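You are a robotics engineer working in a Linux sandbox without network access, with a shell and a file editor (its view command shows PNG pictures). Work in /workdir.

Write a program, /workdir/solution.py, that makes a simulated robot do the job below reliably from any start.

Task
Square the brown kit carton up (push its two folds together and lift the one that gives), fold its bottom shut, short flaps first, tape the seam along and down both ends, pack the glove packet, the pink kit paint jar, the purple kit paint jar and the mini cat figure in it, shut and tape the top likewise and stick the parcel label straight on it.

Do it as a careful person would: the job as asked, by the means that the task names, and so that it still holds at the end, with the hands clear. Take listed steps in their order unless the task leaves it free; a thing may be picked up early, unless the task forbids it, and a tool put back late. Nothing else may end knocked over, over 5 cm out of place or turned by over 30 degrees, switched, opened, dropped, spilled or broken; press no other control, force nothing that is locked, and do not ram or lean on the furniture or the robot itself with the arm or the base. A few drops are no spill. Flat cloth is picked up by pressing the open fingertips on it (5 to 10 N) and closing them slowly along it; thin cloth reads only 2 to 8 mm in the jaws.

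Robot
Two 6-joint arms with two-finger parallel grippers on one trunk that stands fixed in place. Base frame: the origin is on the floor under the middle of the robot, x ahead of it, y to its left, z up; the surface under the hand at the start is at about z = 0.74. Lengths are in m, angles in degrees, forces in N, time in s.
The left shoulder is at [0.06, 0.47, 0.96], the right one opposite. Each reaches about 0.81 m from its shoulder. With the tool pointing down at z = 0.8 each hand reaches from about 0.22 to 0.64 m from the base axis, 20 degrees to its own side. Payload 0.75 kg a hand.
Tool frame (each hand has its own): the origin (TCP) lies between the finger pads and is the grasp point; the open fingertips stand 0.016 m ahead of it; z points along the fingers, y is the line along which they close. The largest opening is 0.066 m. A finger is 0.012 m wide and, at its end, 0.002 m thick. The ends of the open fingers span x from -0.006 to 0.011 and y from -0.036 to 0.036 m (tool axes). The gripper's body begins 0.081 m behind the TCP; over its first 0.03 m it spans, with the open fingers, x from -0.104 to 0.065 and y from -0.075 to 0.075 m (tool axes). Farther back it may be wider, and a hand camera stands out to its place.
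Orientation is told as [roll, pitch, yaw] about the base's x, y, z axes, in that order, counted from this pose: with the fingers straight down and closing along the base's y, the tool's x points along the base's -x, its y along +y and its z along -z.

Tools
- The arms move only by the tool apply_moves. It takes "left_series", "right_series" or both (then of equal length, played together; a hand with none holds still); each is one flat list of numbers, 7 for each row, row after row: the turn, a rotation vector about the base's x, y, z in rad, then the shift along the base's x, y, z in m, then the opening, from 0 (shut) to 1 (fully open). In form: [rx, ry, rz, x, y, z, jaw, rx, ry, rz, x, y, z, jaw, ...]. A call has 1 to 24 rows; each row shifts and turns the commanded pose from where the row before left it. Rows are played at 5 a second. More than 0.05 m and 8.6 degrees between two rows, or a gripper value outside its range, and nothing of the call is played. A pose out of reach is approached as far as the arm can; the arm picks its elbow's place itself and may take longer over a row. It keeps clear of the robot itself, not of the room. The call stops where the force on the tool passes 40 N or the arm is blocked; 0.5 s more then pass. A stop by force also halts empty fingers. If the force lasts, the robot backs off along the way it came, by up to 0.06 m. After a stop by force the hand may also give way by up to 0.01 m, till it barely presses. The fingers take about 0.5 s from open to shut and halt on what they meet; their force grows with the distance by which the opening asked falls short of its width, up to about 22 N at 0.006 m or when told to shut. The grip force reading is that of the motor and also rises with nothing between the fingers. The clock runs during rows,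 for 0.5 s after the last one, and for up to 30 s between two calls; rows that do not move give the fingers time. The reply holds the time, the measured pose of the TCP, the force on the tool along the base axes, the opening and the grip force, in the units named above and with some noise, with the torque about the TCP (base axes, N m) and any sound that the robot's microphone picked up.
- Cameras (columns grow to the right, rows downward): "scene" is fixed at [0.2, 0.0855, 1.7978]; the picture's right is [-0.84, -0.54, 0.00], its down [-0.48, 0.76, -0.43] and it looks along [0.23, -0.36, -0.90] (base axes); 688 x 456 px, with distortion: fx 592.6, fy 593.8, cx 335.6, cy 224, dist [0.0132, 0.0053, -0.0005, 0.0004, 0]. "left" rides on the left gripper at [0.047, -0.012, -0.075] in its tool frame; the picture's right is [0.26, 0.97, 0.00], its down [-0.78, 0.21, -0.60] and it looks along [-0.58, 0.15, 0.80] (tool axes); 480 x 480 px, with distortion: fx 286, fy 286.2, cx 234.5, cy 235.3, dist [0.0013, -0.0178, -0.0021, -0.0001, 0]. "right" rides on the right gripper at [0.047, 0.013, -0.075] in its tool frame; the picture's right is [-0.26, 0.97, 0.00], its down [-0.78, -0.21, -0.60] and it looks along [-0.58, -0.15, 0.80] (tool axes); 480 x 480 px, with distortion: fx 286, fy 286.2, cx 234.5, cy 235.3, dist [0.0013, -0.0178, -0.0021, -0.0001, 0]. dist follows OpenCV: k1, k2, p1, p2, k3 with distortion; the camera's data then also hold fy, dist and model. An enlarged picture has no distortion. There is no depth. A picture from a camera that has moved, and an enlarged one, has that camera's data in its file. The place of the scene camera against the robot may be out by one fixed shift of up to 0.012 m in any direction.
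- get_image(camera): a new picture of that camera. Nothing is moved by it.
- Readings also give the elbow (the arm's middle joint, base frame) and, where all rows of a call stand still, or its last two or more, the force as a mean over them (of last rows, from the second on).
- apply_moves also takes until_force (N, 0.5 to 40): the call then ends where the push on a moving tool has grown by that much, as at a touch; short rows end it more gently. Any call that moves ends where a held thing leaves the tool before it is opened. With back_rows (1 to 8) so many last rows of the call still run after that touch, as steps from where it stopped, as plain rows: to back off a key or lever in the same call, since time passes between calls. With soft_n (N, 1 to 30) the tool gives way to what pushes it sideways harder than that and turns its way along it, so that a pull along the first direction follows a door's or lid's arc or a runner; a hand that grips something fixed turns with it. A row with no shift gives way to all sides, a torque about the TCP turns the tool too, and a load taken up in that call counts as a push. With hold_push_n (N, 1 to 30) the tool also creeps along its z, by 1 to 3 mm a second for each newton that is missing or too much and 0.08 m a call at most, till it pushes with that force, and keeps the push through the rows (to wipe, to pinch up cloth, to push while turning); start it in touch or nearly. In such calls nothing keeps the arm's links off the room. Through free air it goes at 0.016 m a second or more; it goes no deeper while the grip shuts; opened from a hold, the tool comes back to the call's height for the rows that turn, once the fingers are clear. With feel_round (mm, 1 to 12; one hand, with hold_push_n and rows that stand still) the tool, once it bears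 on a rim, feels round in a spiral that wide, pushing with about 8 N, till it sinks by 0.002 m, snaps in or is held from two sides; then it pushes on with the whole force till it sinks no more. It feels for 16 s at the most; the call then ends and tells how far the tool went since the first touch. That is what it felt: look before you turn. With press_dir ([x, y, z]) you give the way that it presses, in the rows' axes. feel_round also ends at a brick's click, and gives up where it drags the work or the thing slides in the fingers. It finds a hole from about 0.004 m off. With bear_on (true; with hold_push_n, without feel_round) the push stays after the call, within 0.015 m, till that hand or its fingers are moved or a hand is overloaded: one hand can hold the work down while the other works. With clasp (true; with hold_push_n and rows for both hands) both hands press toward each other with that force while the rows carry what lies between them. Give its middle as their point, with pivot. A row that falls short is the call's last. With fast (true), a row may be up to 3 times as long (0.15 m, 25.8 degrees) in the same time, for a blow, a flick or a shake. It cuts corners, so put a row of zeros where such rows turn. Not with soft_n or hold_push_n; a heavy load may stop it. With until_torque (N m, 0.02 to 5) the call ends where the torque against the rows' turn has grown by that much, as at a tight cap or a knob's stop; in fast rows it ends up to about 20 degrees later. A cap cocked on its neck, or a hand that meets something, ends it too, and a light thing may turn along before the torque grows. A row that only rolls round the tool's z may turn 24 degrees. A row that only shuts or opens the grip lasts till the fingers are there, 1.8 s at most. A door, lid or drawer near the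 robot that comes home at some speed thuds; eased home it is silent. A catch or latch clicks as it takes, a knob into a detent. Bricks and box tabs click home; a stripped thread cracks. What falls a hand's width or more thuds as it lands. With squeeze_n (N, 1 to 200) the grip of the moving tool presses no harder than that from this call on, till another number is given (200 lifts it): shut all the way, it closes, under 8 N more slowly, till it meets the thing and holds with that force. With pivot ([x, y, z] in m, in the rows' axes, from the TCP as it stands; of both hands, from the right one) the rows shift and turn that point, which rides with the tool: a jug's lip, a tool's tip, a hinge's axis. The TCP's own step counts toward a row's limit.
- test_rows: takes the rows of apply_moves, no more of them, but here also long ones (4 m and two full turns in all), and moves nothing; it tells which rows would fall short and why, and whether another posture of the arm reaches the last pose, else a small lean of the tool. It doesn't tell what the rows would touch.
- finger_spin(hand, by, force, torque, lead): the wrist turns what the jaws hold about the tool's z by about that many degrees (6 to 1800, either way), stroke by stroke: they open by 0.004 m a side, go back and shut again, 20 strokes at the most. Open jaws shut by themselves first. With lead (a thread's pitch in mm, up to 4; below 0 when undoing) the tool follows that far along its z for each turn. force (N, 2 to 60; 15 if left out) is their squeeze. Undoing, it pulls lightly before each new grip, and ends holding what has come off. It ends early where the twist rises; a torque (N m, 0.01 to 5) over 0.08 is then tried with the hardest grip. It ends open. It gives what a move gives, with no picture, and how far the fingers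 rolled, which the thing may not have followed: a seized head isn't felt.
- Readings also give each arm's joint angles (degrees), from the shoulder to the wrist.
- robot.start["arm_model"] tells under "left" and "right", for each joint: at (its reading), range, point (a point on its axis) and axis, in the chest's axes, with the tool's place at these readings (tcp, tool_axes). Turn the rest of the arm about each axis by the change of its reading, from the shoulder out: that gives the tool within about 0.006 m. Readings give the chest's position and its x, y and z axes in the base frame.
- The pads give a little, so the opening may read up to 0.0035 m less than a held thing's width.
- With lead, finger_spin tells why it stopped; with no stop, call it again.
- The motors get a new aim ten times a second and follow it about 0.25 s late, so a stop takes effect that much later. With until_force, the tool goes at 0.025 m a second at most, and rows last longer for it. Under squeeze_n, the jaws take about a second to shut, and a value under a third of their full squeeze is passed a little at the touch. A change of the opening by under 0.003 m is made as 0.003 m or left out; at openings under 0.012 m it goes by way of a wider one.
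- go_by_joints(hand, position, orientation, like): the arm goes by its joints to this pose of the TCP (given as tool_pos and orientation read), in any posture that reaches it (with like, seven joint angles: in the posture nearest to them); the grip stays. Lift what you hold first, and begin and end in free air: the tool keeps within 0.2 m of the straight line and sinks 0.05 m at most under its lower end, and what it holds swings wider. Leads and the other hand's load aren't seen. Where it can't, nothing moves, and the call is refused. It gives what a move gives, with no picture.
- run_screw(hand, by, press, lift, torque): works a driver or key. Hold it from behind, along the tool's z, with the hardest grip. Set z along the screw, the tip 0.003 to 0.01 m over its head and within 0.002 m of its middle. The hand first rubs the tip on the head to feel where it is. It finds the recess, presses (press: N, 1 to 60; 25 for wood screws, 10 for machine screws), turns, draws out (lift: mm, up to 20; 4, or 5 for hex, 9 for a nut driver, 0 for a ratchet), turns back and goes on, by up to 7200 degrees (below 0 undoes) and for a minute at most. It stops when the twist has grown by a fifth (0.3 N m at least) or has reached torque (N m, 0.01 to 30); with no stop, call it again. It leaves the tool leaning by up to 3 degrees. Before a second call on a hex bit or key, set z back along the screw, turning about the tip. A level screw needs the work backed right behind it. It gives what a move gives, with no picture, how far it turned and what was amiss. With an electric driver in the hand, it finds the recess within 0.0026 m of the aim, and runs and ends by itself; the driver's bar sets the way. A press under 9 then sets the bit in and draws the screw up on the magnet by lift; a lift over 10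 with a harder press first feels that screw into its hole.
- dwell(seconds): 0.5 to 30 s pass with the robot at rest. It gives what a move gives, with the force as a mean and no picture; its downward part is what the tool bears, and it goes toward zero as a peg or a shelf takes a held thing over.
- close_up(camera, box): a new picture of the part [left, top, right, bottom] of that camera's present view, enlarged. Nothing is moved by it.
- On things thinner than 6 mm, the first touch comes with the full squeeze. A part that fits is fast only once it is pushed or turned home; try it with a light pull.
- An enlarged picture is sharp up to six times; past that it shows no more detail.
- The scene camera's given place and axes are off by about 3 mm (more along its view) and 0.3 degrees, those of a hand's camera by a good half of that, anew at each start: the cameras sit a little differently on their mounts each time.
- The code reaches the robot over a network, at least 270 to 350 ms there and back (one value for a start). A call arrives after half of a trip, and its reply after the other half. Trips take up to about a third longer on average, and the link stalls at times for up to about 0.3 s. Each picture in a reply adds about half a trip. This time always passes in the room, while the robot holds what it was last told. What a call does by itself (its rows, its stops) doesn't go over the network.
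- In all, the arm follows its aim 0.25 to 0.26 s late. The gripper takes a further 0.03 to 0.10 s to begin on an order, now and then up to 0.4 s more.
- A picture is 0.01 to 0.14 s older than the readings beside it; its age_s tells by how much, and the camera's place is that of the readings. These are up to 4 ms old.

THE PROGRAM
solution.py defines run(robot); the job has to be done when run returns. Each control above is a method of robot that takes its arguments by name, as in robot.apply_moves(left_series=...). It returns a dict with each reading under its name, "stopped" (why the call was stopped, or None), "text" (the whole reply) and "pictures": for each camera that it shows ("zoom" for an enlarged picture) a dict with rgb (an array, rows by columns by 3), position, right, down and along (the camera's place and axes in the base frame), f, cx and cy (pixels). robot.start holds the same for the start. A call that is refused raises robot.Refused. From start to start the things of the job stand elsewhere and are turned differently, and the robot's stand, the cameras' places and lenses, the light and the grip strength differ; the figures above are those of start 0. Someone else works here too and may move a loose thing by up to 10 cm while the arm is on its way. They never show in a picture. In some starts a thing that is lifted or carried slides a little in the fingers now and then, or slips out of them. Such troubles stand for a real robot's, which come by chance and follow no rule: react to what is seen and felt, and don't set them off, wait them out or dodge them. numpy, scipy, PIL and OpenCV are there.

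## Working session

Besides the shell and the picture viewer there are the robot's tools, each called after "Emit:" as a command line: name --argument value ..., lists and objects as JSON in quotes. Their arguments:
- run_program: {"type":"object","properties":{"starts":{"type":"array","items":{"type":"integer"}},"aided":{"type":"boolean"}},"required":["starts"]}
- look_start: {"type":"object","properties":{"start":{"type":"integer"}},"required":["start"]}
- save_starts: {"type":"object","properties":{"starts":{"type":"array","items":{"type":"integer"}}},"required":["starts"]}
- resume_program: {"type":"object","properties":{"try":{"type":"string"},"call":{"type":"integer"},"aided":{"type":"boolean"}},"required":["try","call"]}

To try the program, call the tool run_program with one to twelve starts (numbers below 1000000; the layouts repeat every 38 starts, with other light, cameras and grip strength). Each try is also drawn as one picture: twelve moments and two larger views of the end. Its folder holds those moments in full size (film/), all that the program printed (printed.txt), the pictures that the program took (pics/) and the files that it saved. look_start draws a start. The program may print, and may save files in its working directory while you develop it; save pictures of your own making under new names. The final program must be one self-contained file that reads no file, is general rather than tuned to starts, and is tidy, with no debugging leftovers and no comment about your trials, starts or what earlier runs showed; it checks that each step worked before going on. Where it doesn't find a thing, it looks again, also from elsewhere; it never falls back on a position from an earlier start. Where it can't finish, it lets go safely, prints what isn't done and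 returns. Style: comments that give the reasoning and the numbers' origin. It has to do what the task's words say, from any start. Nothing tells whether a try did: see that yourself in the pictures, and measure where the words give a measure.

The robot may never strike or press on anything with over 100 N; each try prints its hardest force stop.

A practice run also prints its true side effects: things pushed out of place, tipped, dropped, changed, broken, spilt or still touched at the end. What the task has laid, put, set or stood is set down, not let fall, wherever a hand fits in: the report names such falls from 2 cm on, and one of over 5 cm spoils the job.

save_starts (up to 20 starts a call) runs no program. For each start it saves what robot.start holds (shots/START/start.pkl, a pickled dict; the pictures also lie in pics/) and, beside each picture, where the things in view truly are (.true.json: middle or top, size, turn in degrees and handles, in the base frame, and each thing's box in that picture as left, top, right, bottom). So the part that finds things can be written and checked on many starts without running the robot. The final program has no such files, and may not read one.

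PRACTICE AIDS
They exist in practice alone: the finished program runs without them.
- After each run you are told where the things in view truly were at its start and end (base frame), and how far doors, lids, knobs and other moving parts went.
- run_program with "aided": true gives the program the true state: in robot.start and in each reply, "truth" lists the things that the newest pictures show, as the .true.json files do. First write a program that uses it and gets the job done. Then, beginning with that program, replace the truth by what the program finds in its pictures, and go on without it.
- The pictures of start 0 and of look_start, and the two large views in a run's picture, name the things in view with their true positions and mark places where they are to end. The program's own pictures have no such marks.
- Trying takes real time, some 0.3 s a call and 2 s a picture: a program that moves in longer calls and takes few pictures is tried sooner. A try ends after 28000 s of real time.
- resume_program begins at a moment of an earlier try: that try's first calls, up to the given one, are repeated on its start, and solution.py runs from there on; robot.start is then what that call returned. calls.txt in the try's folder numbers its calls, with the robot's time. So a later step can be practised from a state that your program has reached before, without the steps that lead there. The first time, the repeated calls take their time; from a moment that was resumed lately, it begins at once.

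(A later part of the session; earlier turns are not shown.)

```bash
cd /workdir && ls -la src exp dev | head -120 && wc -l src/*.py
```

```text
dev:
total 160
drwxr-xr-x  2 agent agent  4096 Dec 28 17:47 .
drwxr-xr-x 12 agent agent  4096 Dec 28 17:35 ..
-rw-r--r--  1 agent agent  3492 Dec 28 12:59 cal1.py
-rw-r--r--  1 agent agent   639 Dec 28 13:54 cal35.pkl
-rw-r--r--  1 agent agent  1951 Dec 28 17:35 data.py
-rw-r--r--  1 agent agent 41800 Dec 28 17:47 db.pkl
-rw-r--r--  1 agent agent  2329 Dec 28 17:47 db.py
-rw-r--r--  1 agent agent  1203 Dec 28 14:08 design.py
-rw-r--r--  1 agent agent  2668 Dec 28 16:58 dry.py
-rw-r--r--  1 agent agent  2735 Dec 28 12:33 fit1.py
-rw-r--r--  1 agent agent  1565 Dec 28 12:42 fit2.py
-rw-r--r--  1 agent agent  1501 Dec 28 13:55 hm.py
-rwxr-xr-x  1 agent agent   295 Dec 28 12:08 last.sh
-rw-r--r--  1 agent agent  1670 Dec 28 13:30 layouts.py
-rw-r--r--  1 agent agent   216 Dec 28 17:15 lib.py
-rw-r--r--  1 agent agent   708 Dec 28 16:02 mk.py
-rw-r--r--  1 agent agent   866 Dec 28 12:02 mont.py
-rw-r--r--  1 agent agent  3148 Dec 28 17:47 plan.py
-rw-r--r--  1 agent agent  1292 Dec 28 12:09 rect.py
-rw-r--r--  1 agent agent  1047 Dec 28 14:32 rel.py
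-rw-r--r--  1 agent agent  1209 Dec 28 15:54 s1.py
-rw-r--r--  1 agent agent  1724 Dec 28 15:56 s2.py
-rw-r--r--  1 agent agent   784 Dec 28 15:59 s3.py
-rw-r--r--  1 agent agent   813 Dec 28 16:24 s4.py
-rw-r--r--  1 agent agent   383 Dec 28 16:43 s5.py
-rw-r--r--  1 agent agent  1220 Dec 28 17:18 v1.py
-rw-r--r--  1 agent agent  1246 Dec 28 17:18 v2.py
-rw-r--r--  1 agent agent  1080 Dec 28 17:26 v3.py
-rw-r--r--  1 agent agent  1972 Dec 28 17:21 v4.py
-rw-r--r--  1 agent agent   647 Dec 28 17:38 v5.py

exp:
total 188
drwxr-xr-x  2 agent agent 4096 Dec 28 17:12 .
drwxr-xr-x 12 agent agent 4096 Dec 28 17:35 ..
-rw-r--r--  1 agent agent 2809 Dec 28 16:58 aid.py
-rw-r--r--  1 agent agent  849 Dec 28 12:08 e1.py
-rw-r--r--  1 agent agent  696 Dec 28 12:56 e10.py
-rw-r--r--  1 agent agent  782 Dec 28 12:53 e11.py
-rw-r--r--  1 agent agent 1582 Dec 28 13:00 e12.py
-rw-r--r--  1 agent agent 1051 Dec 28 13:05 e13.py
-rw-r--r--  1 agent agent  883 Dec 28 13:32 e14.py
-rw-r--r--  1 agent agent 1160 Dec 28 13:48 e15.py
-rw-r--r--  1 agent agent 1240 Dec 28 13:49 e16.py
-rw-r--r--  1 agent agent 1220 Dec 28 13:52 e17.py
-rw-r--r--  1 agent agent  782 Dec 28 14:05 e18.py
-rw-r--r--  1 agent agent 1801 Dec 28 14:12 e19.py
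-rw-r--r--  1 agent agent  813 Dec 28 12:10 e2.py
-rw-r--r--  1 agent agent 1099 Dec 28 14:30 e20.py
-rw-r--r--  1 agent agent 1260 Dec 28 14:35 e21.py
-rw-r--r--  1 agent agent 1063 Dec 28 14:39 e22.py
-rw-r--r--  1 agent agent  993 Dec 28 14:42 e23.py
-rw-r--r--  1 agent agent 1067 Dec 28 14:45 e24.py
-rw-r--r--  1 agent agent  529 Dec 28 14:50 e25.py
-rw-r--r--  1 agent agent  595 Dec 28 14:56 e26.py
-rw-r--r--  1 agent agent 1223 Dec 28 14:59 e27.py
-rw-r--r--  1 agent agent 1742 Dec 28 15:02 e28.py
-rw-r--r--  1 agent agent  762 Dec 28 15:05 e29.py
-rw-r--r--  1 agent agent  843 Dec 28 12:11 e3.py
-rw-r--r--  1 agent agent 3108 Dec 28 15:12 e30.py
-rw-r--r--  1 agent agent 1873 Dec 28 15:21 e31.py
-rw-r--r--  1 agent agent 1542 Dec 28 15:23 e32.py
-rw-r--r--  1 agent agent 2081 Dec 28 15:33 e33.py
-rw-r--r--  1 agent agent 1308 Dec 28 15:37 e34.py
-rw-r--r--  1 agent agent 1798 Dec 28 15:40 e35.py
-rw-r--r--  1 agent agent 1424 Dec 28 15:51 e36.py
-rw-r--r--  1 agent agent 1695 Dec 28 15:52 e37.py
-rw-r--r--  1 agent agent  589 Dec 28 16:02 e38.py
-rw-r--r--  1 agent agent 1329 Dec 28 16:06 e39.py
-rw-r--r--  1 agent agent  825 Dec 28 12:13 e4.py
-rw-r--r--  1 agent agent  608 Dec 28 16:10 e40.py
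-rw-r--r--  1 agent agent  447 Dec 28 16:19 e41.py
-rw-r--r--  1 agent agent  334 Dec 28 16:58 e42.py
-rw-r--r--  1 agent agent  826 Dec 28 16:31 e43.py
-rw-r--r--  1 agent agent 1420 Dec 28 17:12 e44.py
-rw-r--r--  1 agent agent  433 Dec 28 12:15 e5.py
-rw-r--r--  1 agent agent 1106 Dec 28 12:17 e6.py
-rw-r--r--  1 agent agent 1876 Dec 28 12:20 e7.py
-rw-r--r--  1 agent agent 1405 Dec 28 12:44 e8.py
-rw-r--r--  1 agent agent  977 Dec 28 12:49 e9.py

src:
total 116
drwxr-xr-x  2 agent agent  4096 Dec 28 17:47 .
drwxr-xr-x 12 agent agent  4096 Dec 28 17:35 ..
-rw-r--r--  1 agent agent 10692 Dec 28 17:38 a_geom.py
-rw-r--r--  1 agent agent 12082 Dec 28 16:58 b_motion.py
-rw-r--r--  1 agent agent 14031 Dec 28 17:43 c_vision.py
-rw-r--r--  1 agent agent  4621 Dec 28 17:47 d_carton.py
-rw-r--r--  1 agent agent 15295 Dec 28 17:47 e_eyes.py
-rw-r--r--  1 agent agent  5972 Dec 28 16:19 g_fold.py
-rw-r--r--  1 agent agent  7374 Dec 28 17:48 h_pack.py
-rw-r--r--  1 agent agent  9839 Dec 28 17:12 i_tape.py
-rw-r--r--  1 agent agent  3487 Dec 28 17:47 j_open.py
-rw-r--r--  1 agent agent  9792 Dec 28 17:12 x_dev.py
  276 src/a_geom.py
  240 src/b_motion.py
  279 src/c_vision.py
   88 src/d_carton.py
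  253 src/e_eyes.py
  108 src/g_fold.py
  134 src/h_pack.py
  182 src/i_tape.py
   51 src/j_open.py
  145 src/x_dev.py
 1756 total
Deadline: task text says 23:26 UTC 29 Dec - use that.
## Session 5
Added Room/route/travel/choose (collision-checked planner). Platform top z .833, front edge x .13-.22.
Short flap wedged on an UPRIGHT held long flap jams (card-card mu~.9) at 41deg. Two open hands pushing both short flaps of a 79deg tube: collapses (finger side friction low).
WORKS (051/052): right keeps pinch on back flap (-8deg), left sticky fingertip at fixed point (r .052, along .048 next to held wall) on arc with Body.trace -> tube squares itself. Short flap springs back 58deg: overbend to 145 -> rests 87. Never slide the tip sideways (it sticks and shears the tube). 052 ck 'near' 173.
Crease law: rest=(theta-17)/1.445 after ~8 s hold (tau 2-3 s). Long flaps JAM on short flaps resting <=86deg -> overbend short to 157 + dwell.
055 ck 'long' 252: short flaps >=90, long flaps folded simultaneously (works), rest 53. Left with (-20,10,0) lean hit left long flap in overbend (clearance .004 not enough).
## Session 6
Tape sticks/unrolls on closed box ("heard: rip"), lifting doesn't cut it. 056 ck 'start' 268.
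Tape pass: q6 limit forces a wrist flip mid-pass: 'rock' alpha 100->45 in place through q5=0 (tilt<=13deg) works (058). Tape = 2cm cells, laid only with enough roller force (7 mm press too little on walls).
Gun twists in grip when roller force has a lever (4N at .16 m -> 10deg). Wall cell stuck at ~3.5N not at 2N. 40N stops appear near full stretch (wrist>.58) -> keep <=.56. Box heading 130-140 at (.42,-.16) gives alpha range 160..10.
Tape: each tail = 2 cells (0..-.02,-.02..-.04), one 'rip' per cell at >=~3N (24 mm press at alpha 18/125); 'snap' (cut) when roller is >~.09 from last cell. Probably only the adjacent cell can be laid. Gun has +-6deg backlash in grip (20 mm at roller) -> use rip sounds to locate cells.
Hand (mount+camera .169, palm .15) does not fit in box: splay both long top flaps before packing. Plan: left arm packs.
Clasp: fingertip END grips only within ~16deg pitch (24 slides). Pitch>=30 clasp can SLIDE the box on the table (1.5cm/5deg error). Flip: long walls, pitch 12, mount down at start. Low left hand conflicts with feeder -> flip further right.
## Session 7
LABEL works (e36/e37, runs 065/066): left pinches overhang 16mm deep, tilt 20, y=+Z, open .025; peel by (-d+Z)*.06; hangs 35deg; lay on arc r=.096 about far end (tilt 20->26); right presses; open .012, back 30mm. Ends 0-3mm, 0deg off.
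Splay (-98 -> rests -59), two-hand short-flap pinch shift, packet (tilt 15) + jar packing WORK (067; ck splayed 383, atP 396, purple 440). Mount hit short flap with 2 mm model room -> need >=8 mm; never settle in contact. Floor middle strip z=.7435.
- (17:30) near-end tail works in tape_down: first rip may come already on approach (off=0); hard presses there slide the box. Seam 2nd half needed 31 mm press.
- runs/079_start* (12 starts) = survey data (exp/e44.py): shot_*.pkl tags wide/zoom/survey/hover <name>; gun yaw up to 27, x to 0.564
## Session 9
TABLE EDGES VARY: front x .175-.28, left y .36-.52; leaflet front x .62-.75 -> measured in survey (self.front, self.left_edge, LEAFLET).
```

```bash
cd /workdir && cat src/a_geom.py src/b_motion.py
```

```text
import re
from itertools import product

import cv2
import numpy as np
from scipy import ndimage
from scipy.optimize import least_squares
from scipy.spatial import cKDTree
from scipy.spatial.transform import Rotation

# ---------------------------------------------------------------- geometry
# Poses are 4 x 4 matrices in the base frame; lengths are in m and angles in degrees.

X, Y, Z = np.eye(3)
TABLE = 0.74
HANDS = ('left', 'right')
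DOWN = np.diag([-1.0, 1.0, -1.0])  # the tool's axes at orientation [0, 0, 0]


class Trouble(Exception):
    """A step can't go on as planned."""


def vec(*a):
    return np.array(a, float)


def norm(v):
    return float(np.linalg.norm(v))


def unit(v):
    return np.asarray(v, float) / norm(v)


def cos(a):
    return np.cos(np.radians(a))


def sin(a):
    return np.sin(np.radians(a))


def tan(a):
    return np.tan(np.radians(a))


def wrap(a, period=360):
    return (a + period / 2) % period - period / 2


def heading(v):
    return float(np.degrees(np.arctan2(v[1], v[0])))


def rot(axis, angle):
    x, y, z = unit(axis)
    k = np.array([[0, -z, y], [z, 0, -x], [-y, x, 0]])
    return np.eye(3) + sin(angle) * k + (1 - cos(angle)) * k @ k


def spin(v):
    """The rotation of a rotation vector given in degrees."""
    return rot(v, norm(v)) if norm(v) > 1e-12 else np.eye(3)


def pose(p=(0, 0, 0), R=np.eye(3)):
    T = np.eye(4)
    T[:3, :3], T[:3, 3] = R, p
    return T


def inv(T):
    return pose(-T[:3, :3].T @ T[:3, 3], T[:3, :3].T)


def at(T, p):
    return np.asarray(p, float) @ T[:3, :3].T + T[:3, 3]


def shifted(T, d):
    return pose(T[:3, 3] + d, T[:3, :3])


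def turned(T, axis, angle, about=None):
    about = T[:3, 3] if about is None else np.asarray(about, float)
    R = rot(axis, angle)
    return pose(about + R @ (T[:3, 3] - about), R @ T[:3, :3])


def tool(p, z, y):
    """The tool at p with its fingers along z, closing as nearly along y as that allows."""
    z = unit(z)
    y = unit(y - z * (z @ y))
    return pose(p, np.column_stack([np.cross(y, z), y, z]))


def fingers(tip, z, y):
    """The same for the point between the fingertips, which is 16 mm ahead of the TCP."""
    T = tool(tip, z, y)
    return shifted(T, -T[:3, :3] @ vec(0.003, 0, 0.016))


def turn_between(A, B):
    """The rotation vector, in rad about the base's axes, that takes pose A to pose B."""
    return Rotation.from_matrix(B[:3, :3] @ A[:3, :3].T).as_rotvec()


def between(A, B, share):
    R = spin(share * np.degrees(turn_between(A, B))) @ A[:3, :3]
    return pose(A[:3, 3] + share * (B[:3, 3] - A[:3, 3]), R)


# ---------------------------------------------------------------- the arms
# Link lengths and joint ranges are those of robot.start["arm_model"]. Its third joint is
# fixed, which leaves six; the left arm is the mirror image of the right one.

SHOULDER = {'left': vec(0.06, 0.47, 0.96), 'right': vec(0.06, -0.47, 0.96)}
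MIRROR = {'left': vec(-1, 1, 1, -1, 1, -1), 'right': np.ones(6)}
UPPER_ARM, FOREARM, HAND = np.hypot(0.3, 0.06), 0.3, 0.2
CRANK = np.degrees(np.arctan2(0.06, 0.3))
LOWEST = vec(-175, -104, 2, -175, -105, -175)
HIGHEST = vec(175, 70, 178, 175, 126, 175)


def links(side, q):
    """The tool's pose, the elbow, the wrist and the six joint axes at the joint angles q."""
    q = q * MIRROR[side]
    waist = rot(Z, q[0])
    elbow = SHOULDER[side] + waist @ rot(Y, q[1] + CRANK)[:, 2] * UPPER_ARM
    fore = waist @ rot(Y, q[1] + q[2])
    wrist = elbow + fore[:, 2] * FOREARM
    rolled = fore @ rot(Z, q[3])
    R = rolled @ rot(Y, q[4]) @ rot(Z, q[5])
    axes = np.array([Z, waist[:, 1], waist[:, 1], fore[:, 2], rolled[:, 1], R[:, 2]])
    return pose(wrist + R[:, 2] * HAND, R), elbow, wrist, axes * MIRROR[side][:, None]


def fk(side, q):
    return links(side, q)[0]


def ik(side, T):
    """The joint angles for the tool pose T, or None. The wrist is always bent the same way,
    since rows can't take it through its straight pose."""
    w = T[:3, 3] - HAND * T[:3, 2] - SHOULDER[side]
    c = (w @ w - UPPER_ARM ** 2 - FOREARM ** 2) / (2 * UPPER_ARM * FOREARM)
    if abs(c) > 1:
        return None
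    bend = np.degrees(np.arccos(c))
    lean = heading([w[2], np.hypot(w[0], w[1])]) - heading([UPPER_ARM + FOREARM * c, FOREARM * sin(bend)])
    M = (rot(Z, heading(w)) @ rot(Y, lean + bend)).T @ T[:3, :3]
    wrist = heading(M[:, 2]), np.degrees(np.arccos(np.clip(M[2, 2], -1, 1))), heading([-M[2, 0], M[2, 1]])
    q = vec(heading(w), lean - CRANK, bend + CRANK, *wrist) * MIRROR[side]
    return q if (q >= LOWEST).all() and (q <= HIGHEST).all() else None


# ---------------------------------------------------------------- room to move
# The hand is taken as points on a few solids, measured in the scene camera's pictures and
# checked against the gripper's given size. Everything else is taken as boxes.


def solid(near, far, step=0.009):
    """Points on the skin between two rectangles (z, x from, x to, y from, y to) across the tool."""
    points = []
    count = int(abs(near[0] - far[0]) / step) + 2
    for k, (z, x0, x1, y0, y1) in enumerate(np.linspace(near, far, count)):
        xs, ys = (np.linspace(a, b, int(abs(b - a) / step) + 2) for a, b in ((x0, x1), (y0, y1)))
        points += [(x, y, z) for x in xs for y in ys if k in (0, count - 1) or x in (x0, x1) or y in (y0, y1)]
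    return np.array(points)


FINGER = np.vstack([solid((0.016, -0.0015, 0.008, 0, 0.002), (-0.04, -0.023, 0.022, 0, 0.022)),
                    solid((-0.048, -0.023, 0.022, 0, 0.023), (-0.081, -0.022, 0.014, 0, 0.028), 0.014)])
PALM = np.vstack([solid((-0.081, -0.028, 0.01, -0.075, 0.075), (-0.106, -0.028, 0.01, -0.075, 0.075), 0.012),
                  solid((-0.083, -0.035, 0.02, -0.03, 0.03), (-0.2, -0.025, 0.025, -0.03, 0.03), 0.018),
                  solid((-0.097, -0.104, -0.075, -0.022, 0.022), (-0.135, -0.095, -0.03, -0.022, 0.022), 0.014)])
LENS = solid((-0.072, 0.043, 0.06, 0.005, 0.024), (-0.092, 0.04, 0.065, 0.005, 0.024), 0.01)
LINK_RADIUS = 0.045


def hand_points(side, width):
    """The gripper in the tool's frame, with the fingers that far apart."""
    finger = FINGER + Y * width / 2
    return np.vstack([finger, finger * vec(1, -1, 1), PALM, LENS * vec(1, 1 if side == 'right' else -1, 1)])


def link_points(side, q):
    """Points along the middle of the upper arm and the forearm."""
    _, elbow, wrist, _ = links(side, q)
    return np.vstack([np.linspace(SHOULDER[side], elbow, 7), np.linspace(elbow, wrist, 10)])


def gap(points, boxes):
    """The least distance from the points to boxes given as (pose, size); below 0 inside one."""
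    least = 0.1
    middle = points.mean(0)
    spread = np.sqrt(((points - middle) ** 2).sum(1).max())
    for T, size in boxes:
        half = np.asarray(size) / 2
        if (np.abs((middle - T[:3, 3]) @ T[:3, :3]) - half).max() - spread < least:
            d = np.abs((points - T[:3, 3]) @ T[:3, :3]) - half
            d = d[d.max(1) < max(least, 0)]
            if len(d):
                least = min(least, (np.linalg.norm(np.maximum(d, 0), axis=1) + np.minimum(d.max(1), 0)).min())
    return least


def slack(side, q):
    """How far an arm is from stretching, from its joints' ends and from a straight wrist, where
    it would have to whirl. One degree counts as 2 mm."""
    stretch = norm(links(side, q)[2] - SHOULDER[side])
    return min(0.595 - stretch, 0.002 * min(np.minimum(q - LOWEST, HIGHEST - q).min(), q[4] - 8))


# The table and the arms' platform, both at their largest.
FURNITURE = [(pose((0.65, 0, TABLE - 0.1)), (1.0, 3.0, 0.2)), (pose((-0.02, 0, 0.635)), (0.48, 1.3, 0.4))]


class Room:
    """What one arm has to keep clear of: the furniture, some boxes and the other arm."""

    def __init__(self, arm, other, boxes, width, beside=None):
        self.arm, self.boxes = arm, FURNITURE + list(boxes)
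        self.points = np.vstack([hand_points(arm.side, width), arm.load])
        track = [other.aim] if beside is None else [other.joints_for(T) for T in beside]
        points = np.vstack([hand_points(other.side, other.width), other.load])
        self.hand = cKDTree(np.vstack([at(other.true_pose(q), points) for q in track]))
        self.limb = cKDTree(np.vstack([link_points(other.side, q + other.zero) for q in track]))

    def clearance(self, q):
        points = at(self.arm.true_pose(q), self.points)
        limb = link_points(self.arm.side, q + self.arm.zero)
        near = lambda tree, some: tree.query(some, distance_upper_bound=0.15)[0].min()
        # Both arms may be out of place, so they keep 8 mm more from each other than from things.
        arms = min(near(self.hand, points[::4]), near(self.limb, limb) - 2 * LINK_RADIUS,
                   min(near(self.limb, points[::4]), near(self.hand, limb)) - LINK_RADIUS) - 0.008
        return min(arms, gap(points, self.boxes), gap(limb[4:], self.boxes) - LINK_RADIUS)

    def route(self, start, goal):
        """Joint angles to pass on the way, found by growing a random tree from either end."""
        ends = [(q, self.clearance(q)) for q in (start, goal)]

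        def free(a, b):
            count = int(np.abs(b - a).max() / 2.5) + 2
            for k in sorted(range(1, count + 1), key=lambda k: -(k & -k)):
                q = a + (b - a) * k / count
                # 25 mm in the open, less where the way begins or ends close to something.
                need = min([0.025] + [had - 0.003 + 0.001 * np.abs(q - end).max() for end, had in ends])
                if self.clearance(q) < need:
                    return False
            return True

        if free(start, goal):
            return [goal]
        random = np.random.default_rng(0)
        trees = [[start]], [[goal]]
        for n in range(400):
            scatter = min(6 + n / 4, 35)
            via = start + (goal - start) * random.uniform(-0.1, 1.1)
            via = via + scatter * (random.normal(size=6) * vec(0.6, 0.6, 0.6, 1, 1, 1) - vec(0, 0.6, 0, 0, 0, 0))
            via = np.clip(via, np.maximum(LOWEST, vec(-175, -80, 20, -175, 12, -175)), HIGHEST - 5)
            if self.clearance(via) < 0.025:
                continue
            joined = []
            for tree in trees:
                nearest = sorted(tree[1:], key=lambda way: np.abs(way[-1] - via).sum())[:2]
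                joined.append(next((way for way in tree[:1] + nearest if free(way[-1], via)), None))
            if all(way is not None for way in joined):
                return joined[0][1:] + [via] + joined[1][::-1]
            for tree, way in zip(trees, joined):
                if way is not None:
                    tree.append(way + [via])
        raise Trouble(f'the {self.arm.side} hand finds no free way')


# ---------------------------------------------------------------- moving
# A soft joint rests short of its command by its friction and sags under the arm's weight.
# Both are added to the command beforehand. The figures, in degrees, are fits of commanded
# against read joint angles; the sag's are per metre of lever of the elbow, wrist and TCP.

FRICTION = vec(0.2, 1.03, 0.48, 0.32, 0.26, 0.27)
SAG = np.array([[0, 0, 0], [1.66, 0.88, 1.53], [0, 1.55, -0.48], [0, 0, 3.25], [0, 0, 0.9], [0, 0, 0]])
OPENING = 0.066
HOME = {'left': tool((0.28, 0.27, 1.03), -Z, rot(Z, -30) @ Y), 'right': tool((0.28, -0.42, 1.03), -Z, Y)}


class Arm:
    def __init__(self, side, reading):
        self.side = side
        self.zero = np.zeros(6)  # true minus read joint angles
        self.base = np.eye(4)  # takes the shoulder from its nominal place to its true one
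        self.bias = np.zeros(6)  # tracking error that friction and sag don't explain
        self.way = np.zeros(6)  # the way each joint last moved, -1 to 1
        self.jaw = 1.0
        self.load = np.zeros((0, 3))  # points on what the hand holds, in the tool's frame
        self.read(reading)
        self.restart()

    def read(self, reading):
        get = lambda name: np.array(reading[self.side + '_' + name], float)
        R = Rotation.from_euler('xyz', get('orientation'), degrees=True).as_matrix() @ DOWN
        self.read_pose = pose(get('tool_pos'), R)
        self.q = np.delete(get('joint angles'), 2)
        self.force = get('wrist_force')
        self.width = float(get('grip_width'))

    def restart(self):
        """After a stop the robot's own aim lies where the tool is."""
        self.sent, self.aim = self.read_pose, self.q

    def true_pose(self, q):
        return self.base @ fk(self.side, q + self.zero)

    @property
    def tcp(self):
        return self.true_pose(self.q)

    @property
    def goal(self):
        return self.true_pose(self.aim)

    @property
    def lag(self):
        """How far the tool is held off its goal; the joints make about 1 N of each mm."""
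        return self.tcp[:3, 3] - self.goal[:3, 3]

    def joints_for(self, T):
        q = ik(self.side, inv(self.base) @ T)
        return None if q is None else q - self.zero

    def sag(self, q):
        T, elbow, wrist, axes = links(self.side, q)
        pivots = np.array([SHOULDER[self.side]] * 2 + [elbow] + [wrist] * 3)
        levers = [-np.cross(axes, p - pivots)[:, 2] for p in (elbow, wrist, T[:3, 3])]
        return (SAG * np.transpose(levers)).sum(1)

    def command(self, q):
        """The pose to ask for so that the joints go on from their last aim to q."""
        self.way = np.clip(self.way + (q - self.aim) / 0.15, -1, 1)
        self.aim = q
        return fk(self.side, q + FRICTION * self.way - self.sag(q) - self.bias)


class Body:
    def __init__(self, robot):
        self.robot = robot
        self.heard = []
        self.arms = {side: Arm(side, robot.start) for side in HANDS}
        self.left, self.right = self.arms['left'], self.arms['right']

    def call(self, name, **arguments):
        reply = getattr(self.robot, name)(**arguments)
        self.heard += re.findall('rip|snap|thud', ' '.join(re.findall('heard:.*', reply['text'])))
        if 'left_tool_pos' in reply:
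            for arm in self.arms.values():
                arm.read(reply)
        return reply

    def play(self, tracks, jaws=None, rest=0, **options):
        """Plays lists of joint angles, one row each, and tells whether they ran to their end."""
        for side, jaw in (jaws or {}).items():
            self.arms[side].jaw = float(np.clip(jaw / OPENING, 0, 1))
        arms = [self.arms[side] for side in HANDS if side in tracks or side in (jaws or {})]
        count = max([len(track) for track in tracks.values()] + [1])
        rows = []
        for i in range(count):
            poses = [arm.command(tracks[arm.side][i]) if arm.side in tracks else arm.sent for arm in arms]
            steps = [np.r_[turn_between(arm.sent, T), T[:3, 3] - arm.sent[:3, 3]] for arm, T in zip(arms, poses)]
            parts = int(max(max(norm(s[:3]) / 0.148, norm(s[3:]) / 0.049) for s in steps)) + 1
            rows += [[s / parts for s in steps]] * parts
            for arm, T in zip(arms, poses):
                arm.sent = T
        rows += [[np.zeros(6)] * len(arms)] * rest
        for first in range(0, len(rows), 24):
            series = {arm.side + '_series': [float(a) for row in rows[first:first + 24] for a in (*row[k], arm.jaw)]
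                      for k, arm in enumerate(arms)}
            reply = self.call('apply_moves', **series, **options)
            if reply['stopped'] or 'out of reach' in reply['text']:
                for arm in arms:
                    arm.restart()
                    if not reply['stopped']:  # the rows ended early, but the aim still bears the arm
                        arm.sent = arm.command(arm.q)
                return False
        return True

    def move(self, paths, speed=0.15, turn=35, **options):
        """Moves the tools in step along straight lines through the poses of their paths."""
        paths = {side: [path] if isinstance(path, np.ndarray) else path for side, path in paths.items()}
        last = {side: self.arms[side].goal for side in paths}
        tracks = {side: [self.arms[side].aim] for side in paths}
        for poses in zip(*paths.values()):
            ends = dict(zip(paths, poses))
            seconds = max(max(norm(T[:3, 3] - last[side][:3, 3]) / speed,
                              np.degrees(norm(turn_between(last[side], T))) / turn) for side, T in ends.items())
            count = max(1, int(np.ceil(5 * seconds - 0.01)))
            for side, T in ends.items():
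                for i in range(count):
                    q = self.arms[side].joints_for(between(last[side], T, (i + 1) / count))
                    if q is None or np.abs(q - tracks[side][-1]).max() > 60:
                        raise Trouble(f'the {side} hand cannot reach {np.round(T[:3, 3], 2)}')
                    tracks[side].append(q)
            last = ends
        return self.play({side: track[1:] for side, track in tracks.items()}, **options)

    def swing(self, side, stations, **options):
        """Moves by straight lines in joint space."""
        track = [self.arms[side].aim]
        self.arms[side].bias = np.zeros(6)  # it holds for one posture only
        for q in stations:
            way = [fk(side, p) for p in np.linspace(track[-1], q, 9)]
            length = max(norm(B[:3, 3] - A[:3, 3]) / 0.042 for A, B in zip(way, way[1:]))
            turn = max(norm(turn_between(A, B)) / 0.135 for A, B in zip(way, way[1:]))
            count = int(max(8 * length, 8 * turn, np.abs(q - track[-1]).max() / 10)) + 1
            track += list(np.linspace(track[-1], q, count + 1)[1:])
        return self.play({side: track[1:]}, **options)

    def room(self, side, boxes, width=None, beside=None):
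        arm, other = (self.left, self.right) if side == 'left' else (self.right, self.left)
        return Room(arm, other, boxes, arm.width if width is None else width, beside)

    def travel(self, side, T, boxes, width=None):
        """Takes a hand through free air to T, round these boxes, and sets its opening on the way."""
        arm = self.arms[side]
        goal = arm.joints_for(T)
        if goal is None:
            raise Trouble(f'the {side} hand cannot reach {np.round(T[:3, 3], 2)}')
        stations = self.room(side, boxes, max(arm.width, width or 0)).route(arm.aim, goal)
        return self.swing(side, stations, jaws=None if width is None else {side: width})

    def rate(self, side, paths, boxes, width=0.0, beside=None, enough=0.03):
        """The room and reach left by the best of these paths, each a list of poses, and its index."""
        arm, room = self.arms[side], self.room(side, boxes, width, beside)
        ranked = []
        for index, path in enumerate(paths):
            track = [arm.joints_for(T) for T in path]
            if all(q is not None for q in track) and np.abs(np.diff(track, axis=0)).max(initial=0) < 90:
                reach = min(slack(side, q + arm.zero) for q in track)
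                # Among paths with equal room, those that are easily reached come first.
                bonus = 0.1 * min(reach, 0.06) - 2e-5 * np.abs(track[0] - arm.aim).sum()
                ranked.append((min(reach, enough), bonus, index, track))
        best, choice = -1, (-1, None)
        for score, bonus, index, track in sorted(ranked, key=lambda r: -r[0] - r[1]):
            for q in track[::-1]:
                if score + bonus > best:
                    score = min(score, room.clearance(q))
            if score + bonus > best:
                best, choice = score + bonus, (score, index)
        return choice

    def best(self, side, make, options, boxes, width=0.0, beside=None):
        """The option for which make gives the path with the most room."""
        options = list(options)
        room, index = self.rate(side, [make(*option) for option in options], boxes, width, beside)
        if room < 0:
            raise Trouble(f'the {side} hand has no room at {np.round(make(*options[0])[-1][:3, 3], 2)}')
        return options[index]

    def jump(self, side, q):
        """Goes by the robot's own planner, if that agrees; it also makes the aim known exactly."""
        arm = self.arms[side]
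        before = arm.aim
        T = arm.command(q)
        angles = Rotation.from_matrix(T[:3, :3] @ DOWN).as_euler('xyz', degrees=True)
        try:
            self.call('go_by_joints', hand=side, position=T[:3, 3].tolist(), orientation=angles.tolist(),
                      like=np.insert(q, 2, 0).tolist())
        except self.robot.Refused:
            arm.aim = before
            return False
        arm.sent = T
        return True

    def settle(self, *sides, within=0.002, tries=3):
        """Takes out what is left of the tracking error. The tools have to be free of contact."""
        for _ in range(tries):
            arms = [self.arms[side] for side in sides]
            arms = [arm for arm in arms if norm(arm.lag) > within or norm(turn_between(arm.tcp, arm.goal)) > 0.02]
            if not arms:
                return
            for arm in arms:
                error = arm.q - arm.aim
                off = np.abs(error) > 0.12
                arm.bias = np.clip(arm.bias + off * error * np.where(error * arm.way < 0, 1, 0.7), -4, 4)
                arm.way = np.where(off, -np.sign(error), arm.way)
            self.play({arm.side: [arm.aim] for arm in arms})

    def trace(self, paths, most=0.012, speed=0.05):
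        """Follows paths under a light load: each step adds what the tool fell short by in the
        one before, up to a limit, so that the force stays small where something is in the way."""
        extra = {side: np.zeros(3) for side in paths}
        for poses in zip(*paths.values()):
            if not self.move({side: shifted(T, extra[side]) for side, T in zip(paths, poses)}, speed=speed):
                return False
            for side, T in zip(paths, poses):
                extra[side] = extra[side] + 0.8 * (T[:3, 3] - self.arms[side].tcp[:3, 3])
                extra[side] *= min(1, most / max(norm(extra[side]), 1e-9))
        return True

    def grip(self, side, width, **options):
        return self.play({}, jaws={side: width}, **options)

    def shift(self, side, by, **options):
        return self.move({side: shifted(self.arms[side].goal, by)}, **options)

    def lower(self, sides, step, most=0.045):
        """Lowers what the hands hold in small steps until the table bears it."""
        arms = [self.arms[side] for side in sides]
        hanging = np.mean([arm.lag[2] for arm in arms])
        for _ in range(int(most / step)):
            self.move({arm.side: shifted(arm.goal, -step * Z) for arm in arms})
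            # Friction alone can hold a joint back by some 4 mm at the tool.
            if np.mean([arm.lag[2] for arm in arms]) - hanging > 0.0055:
                return
```

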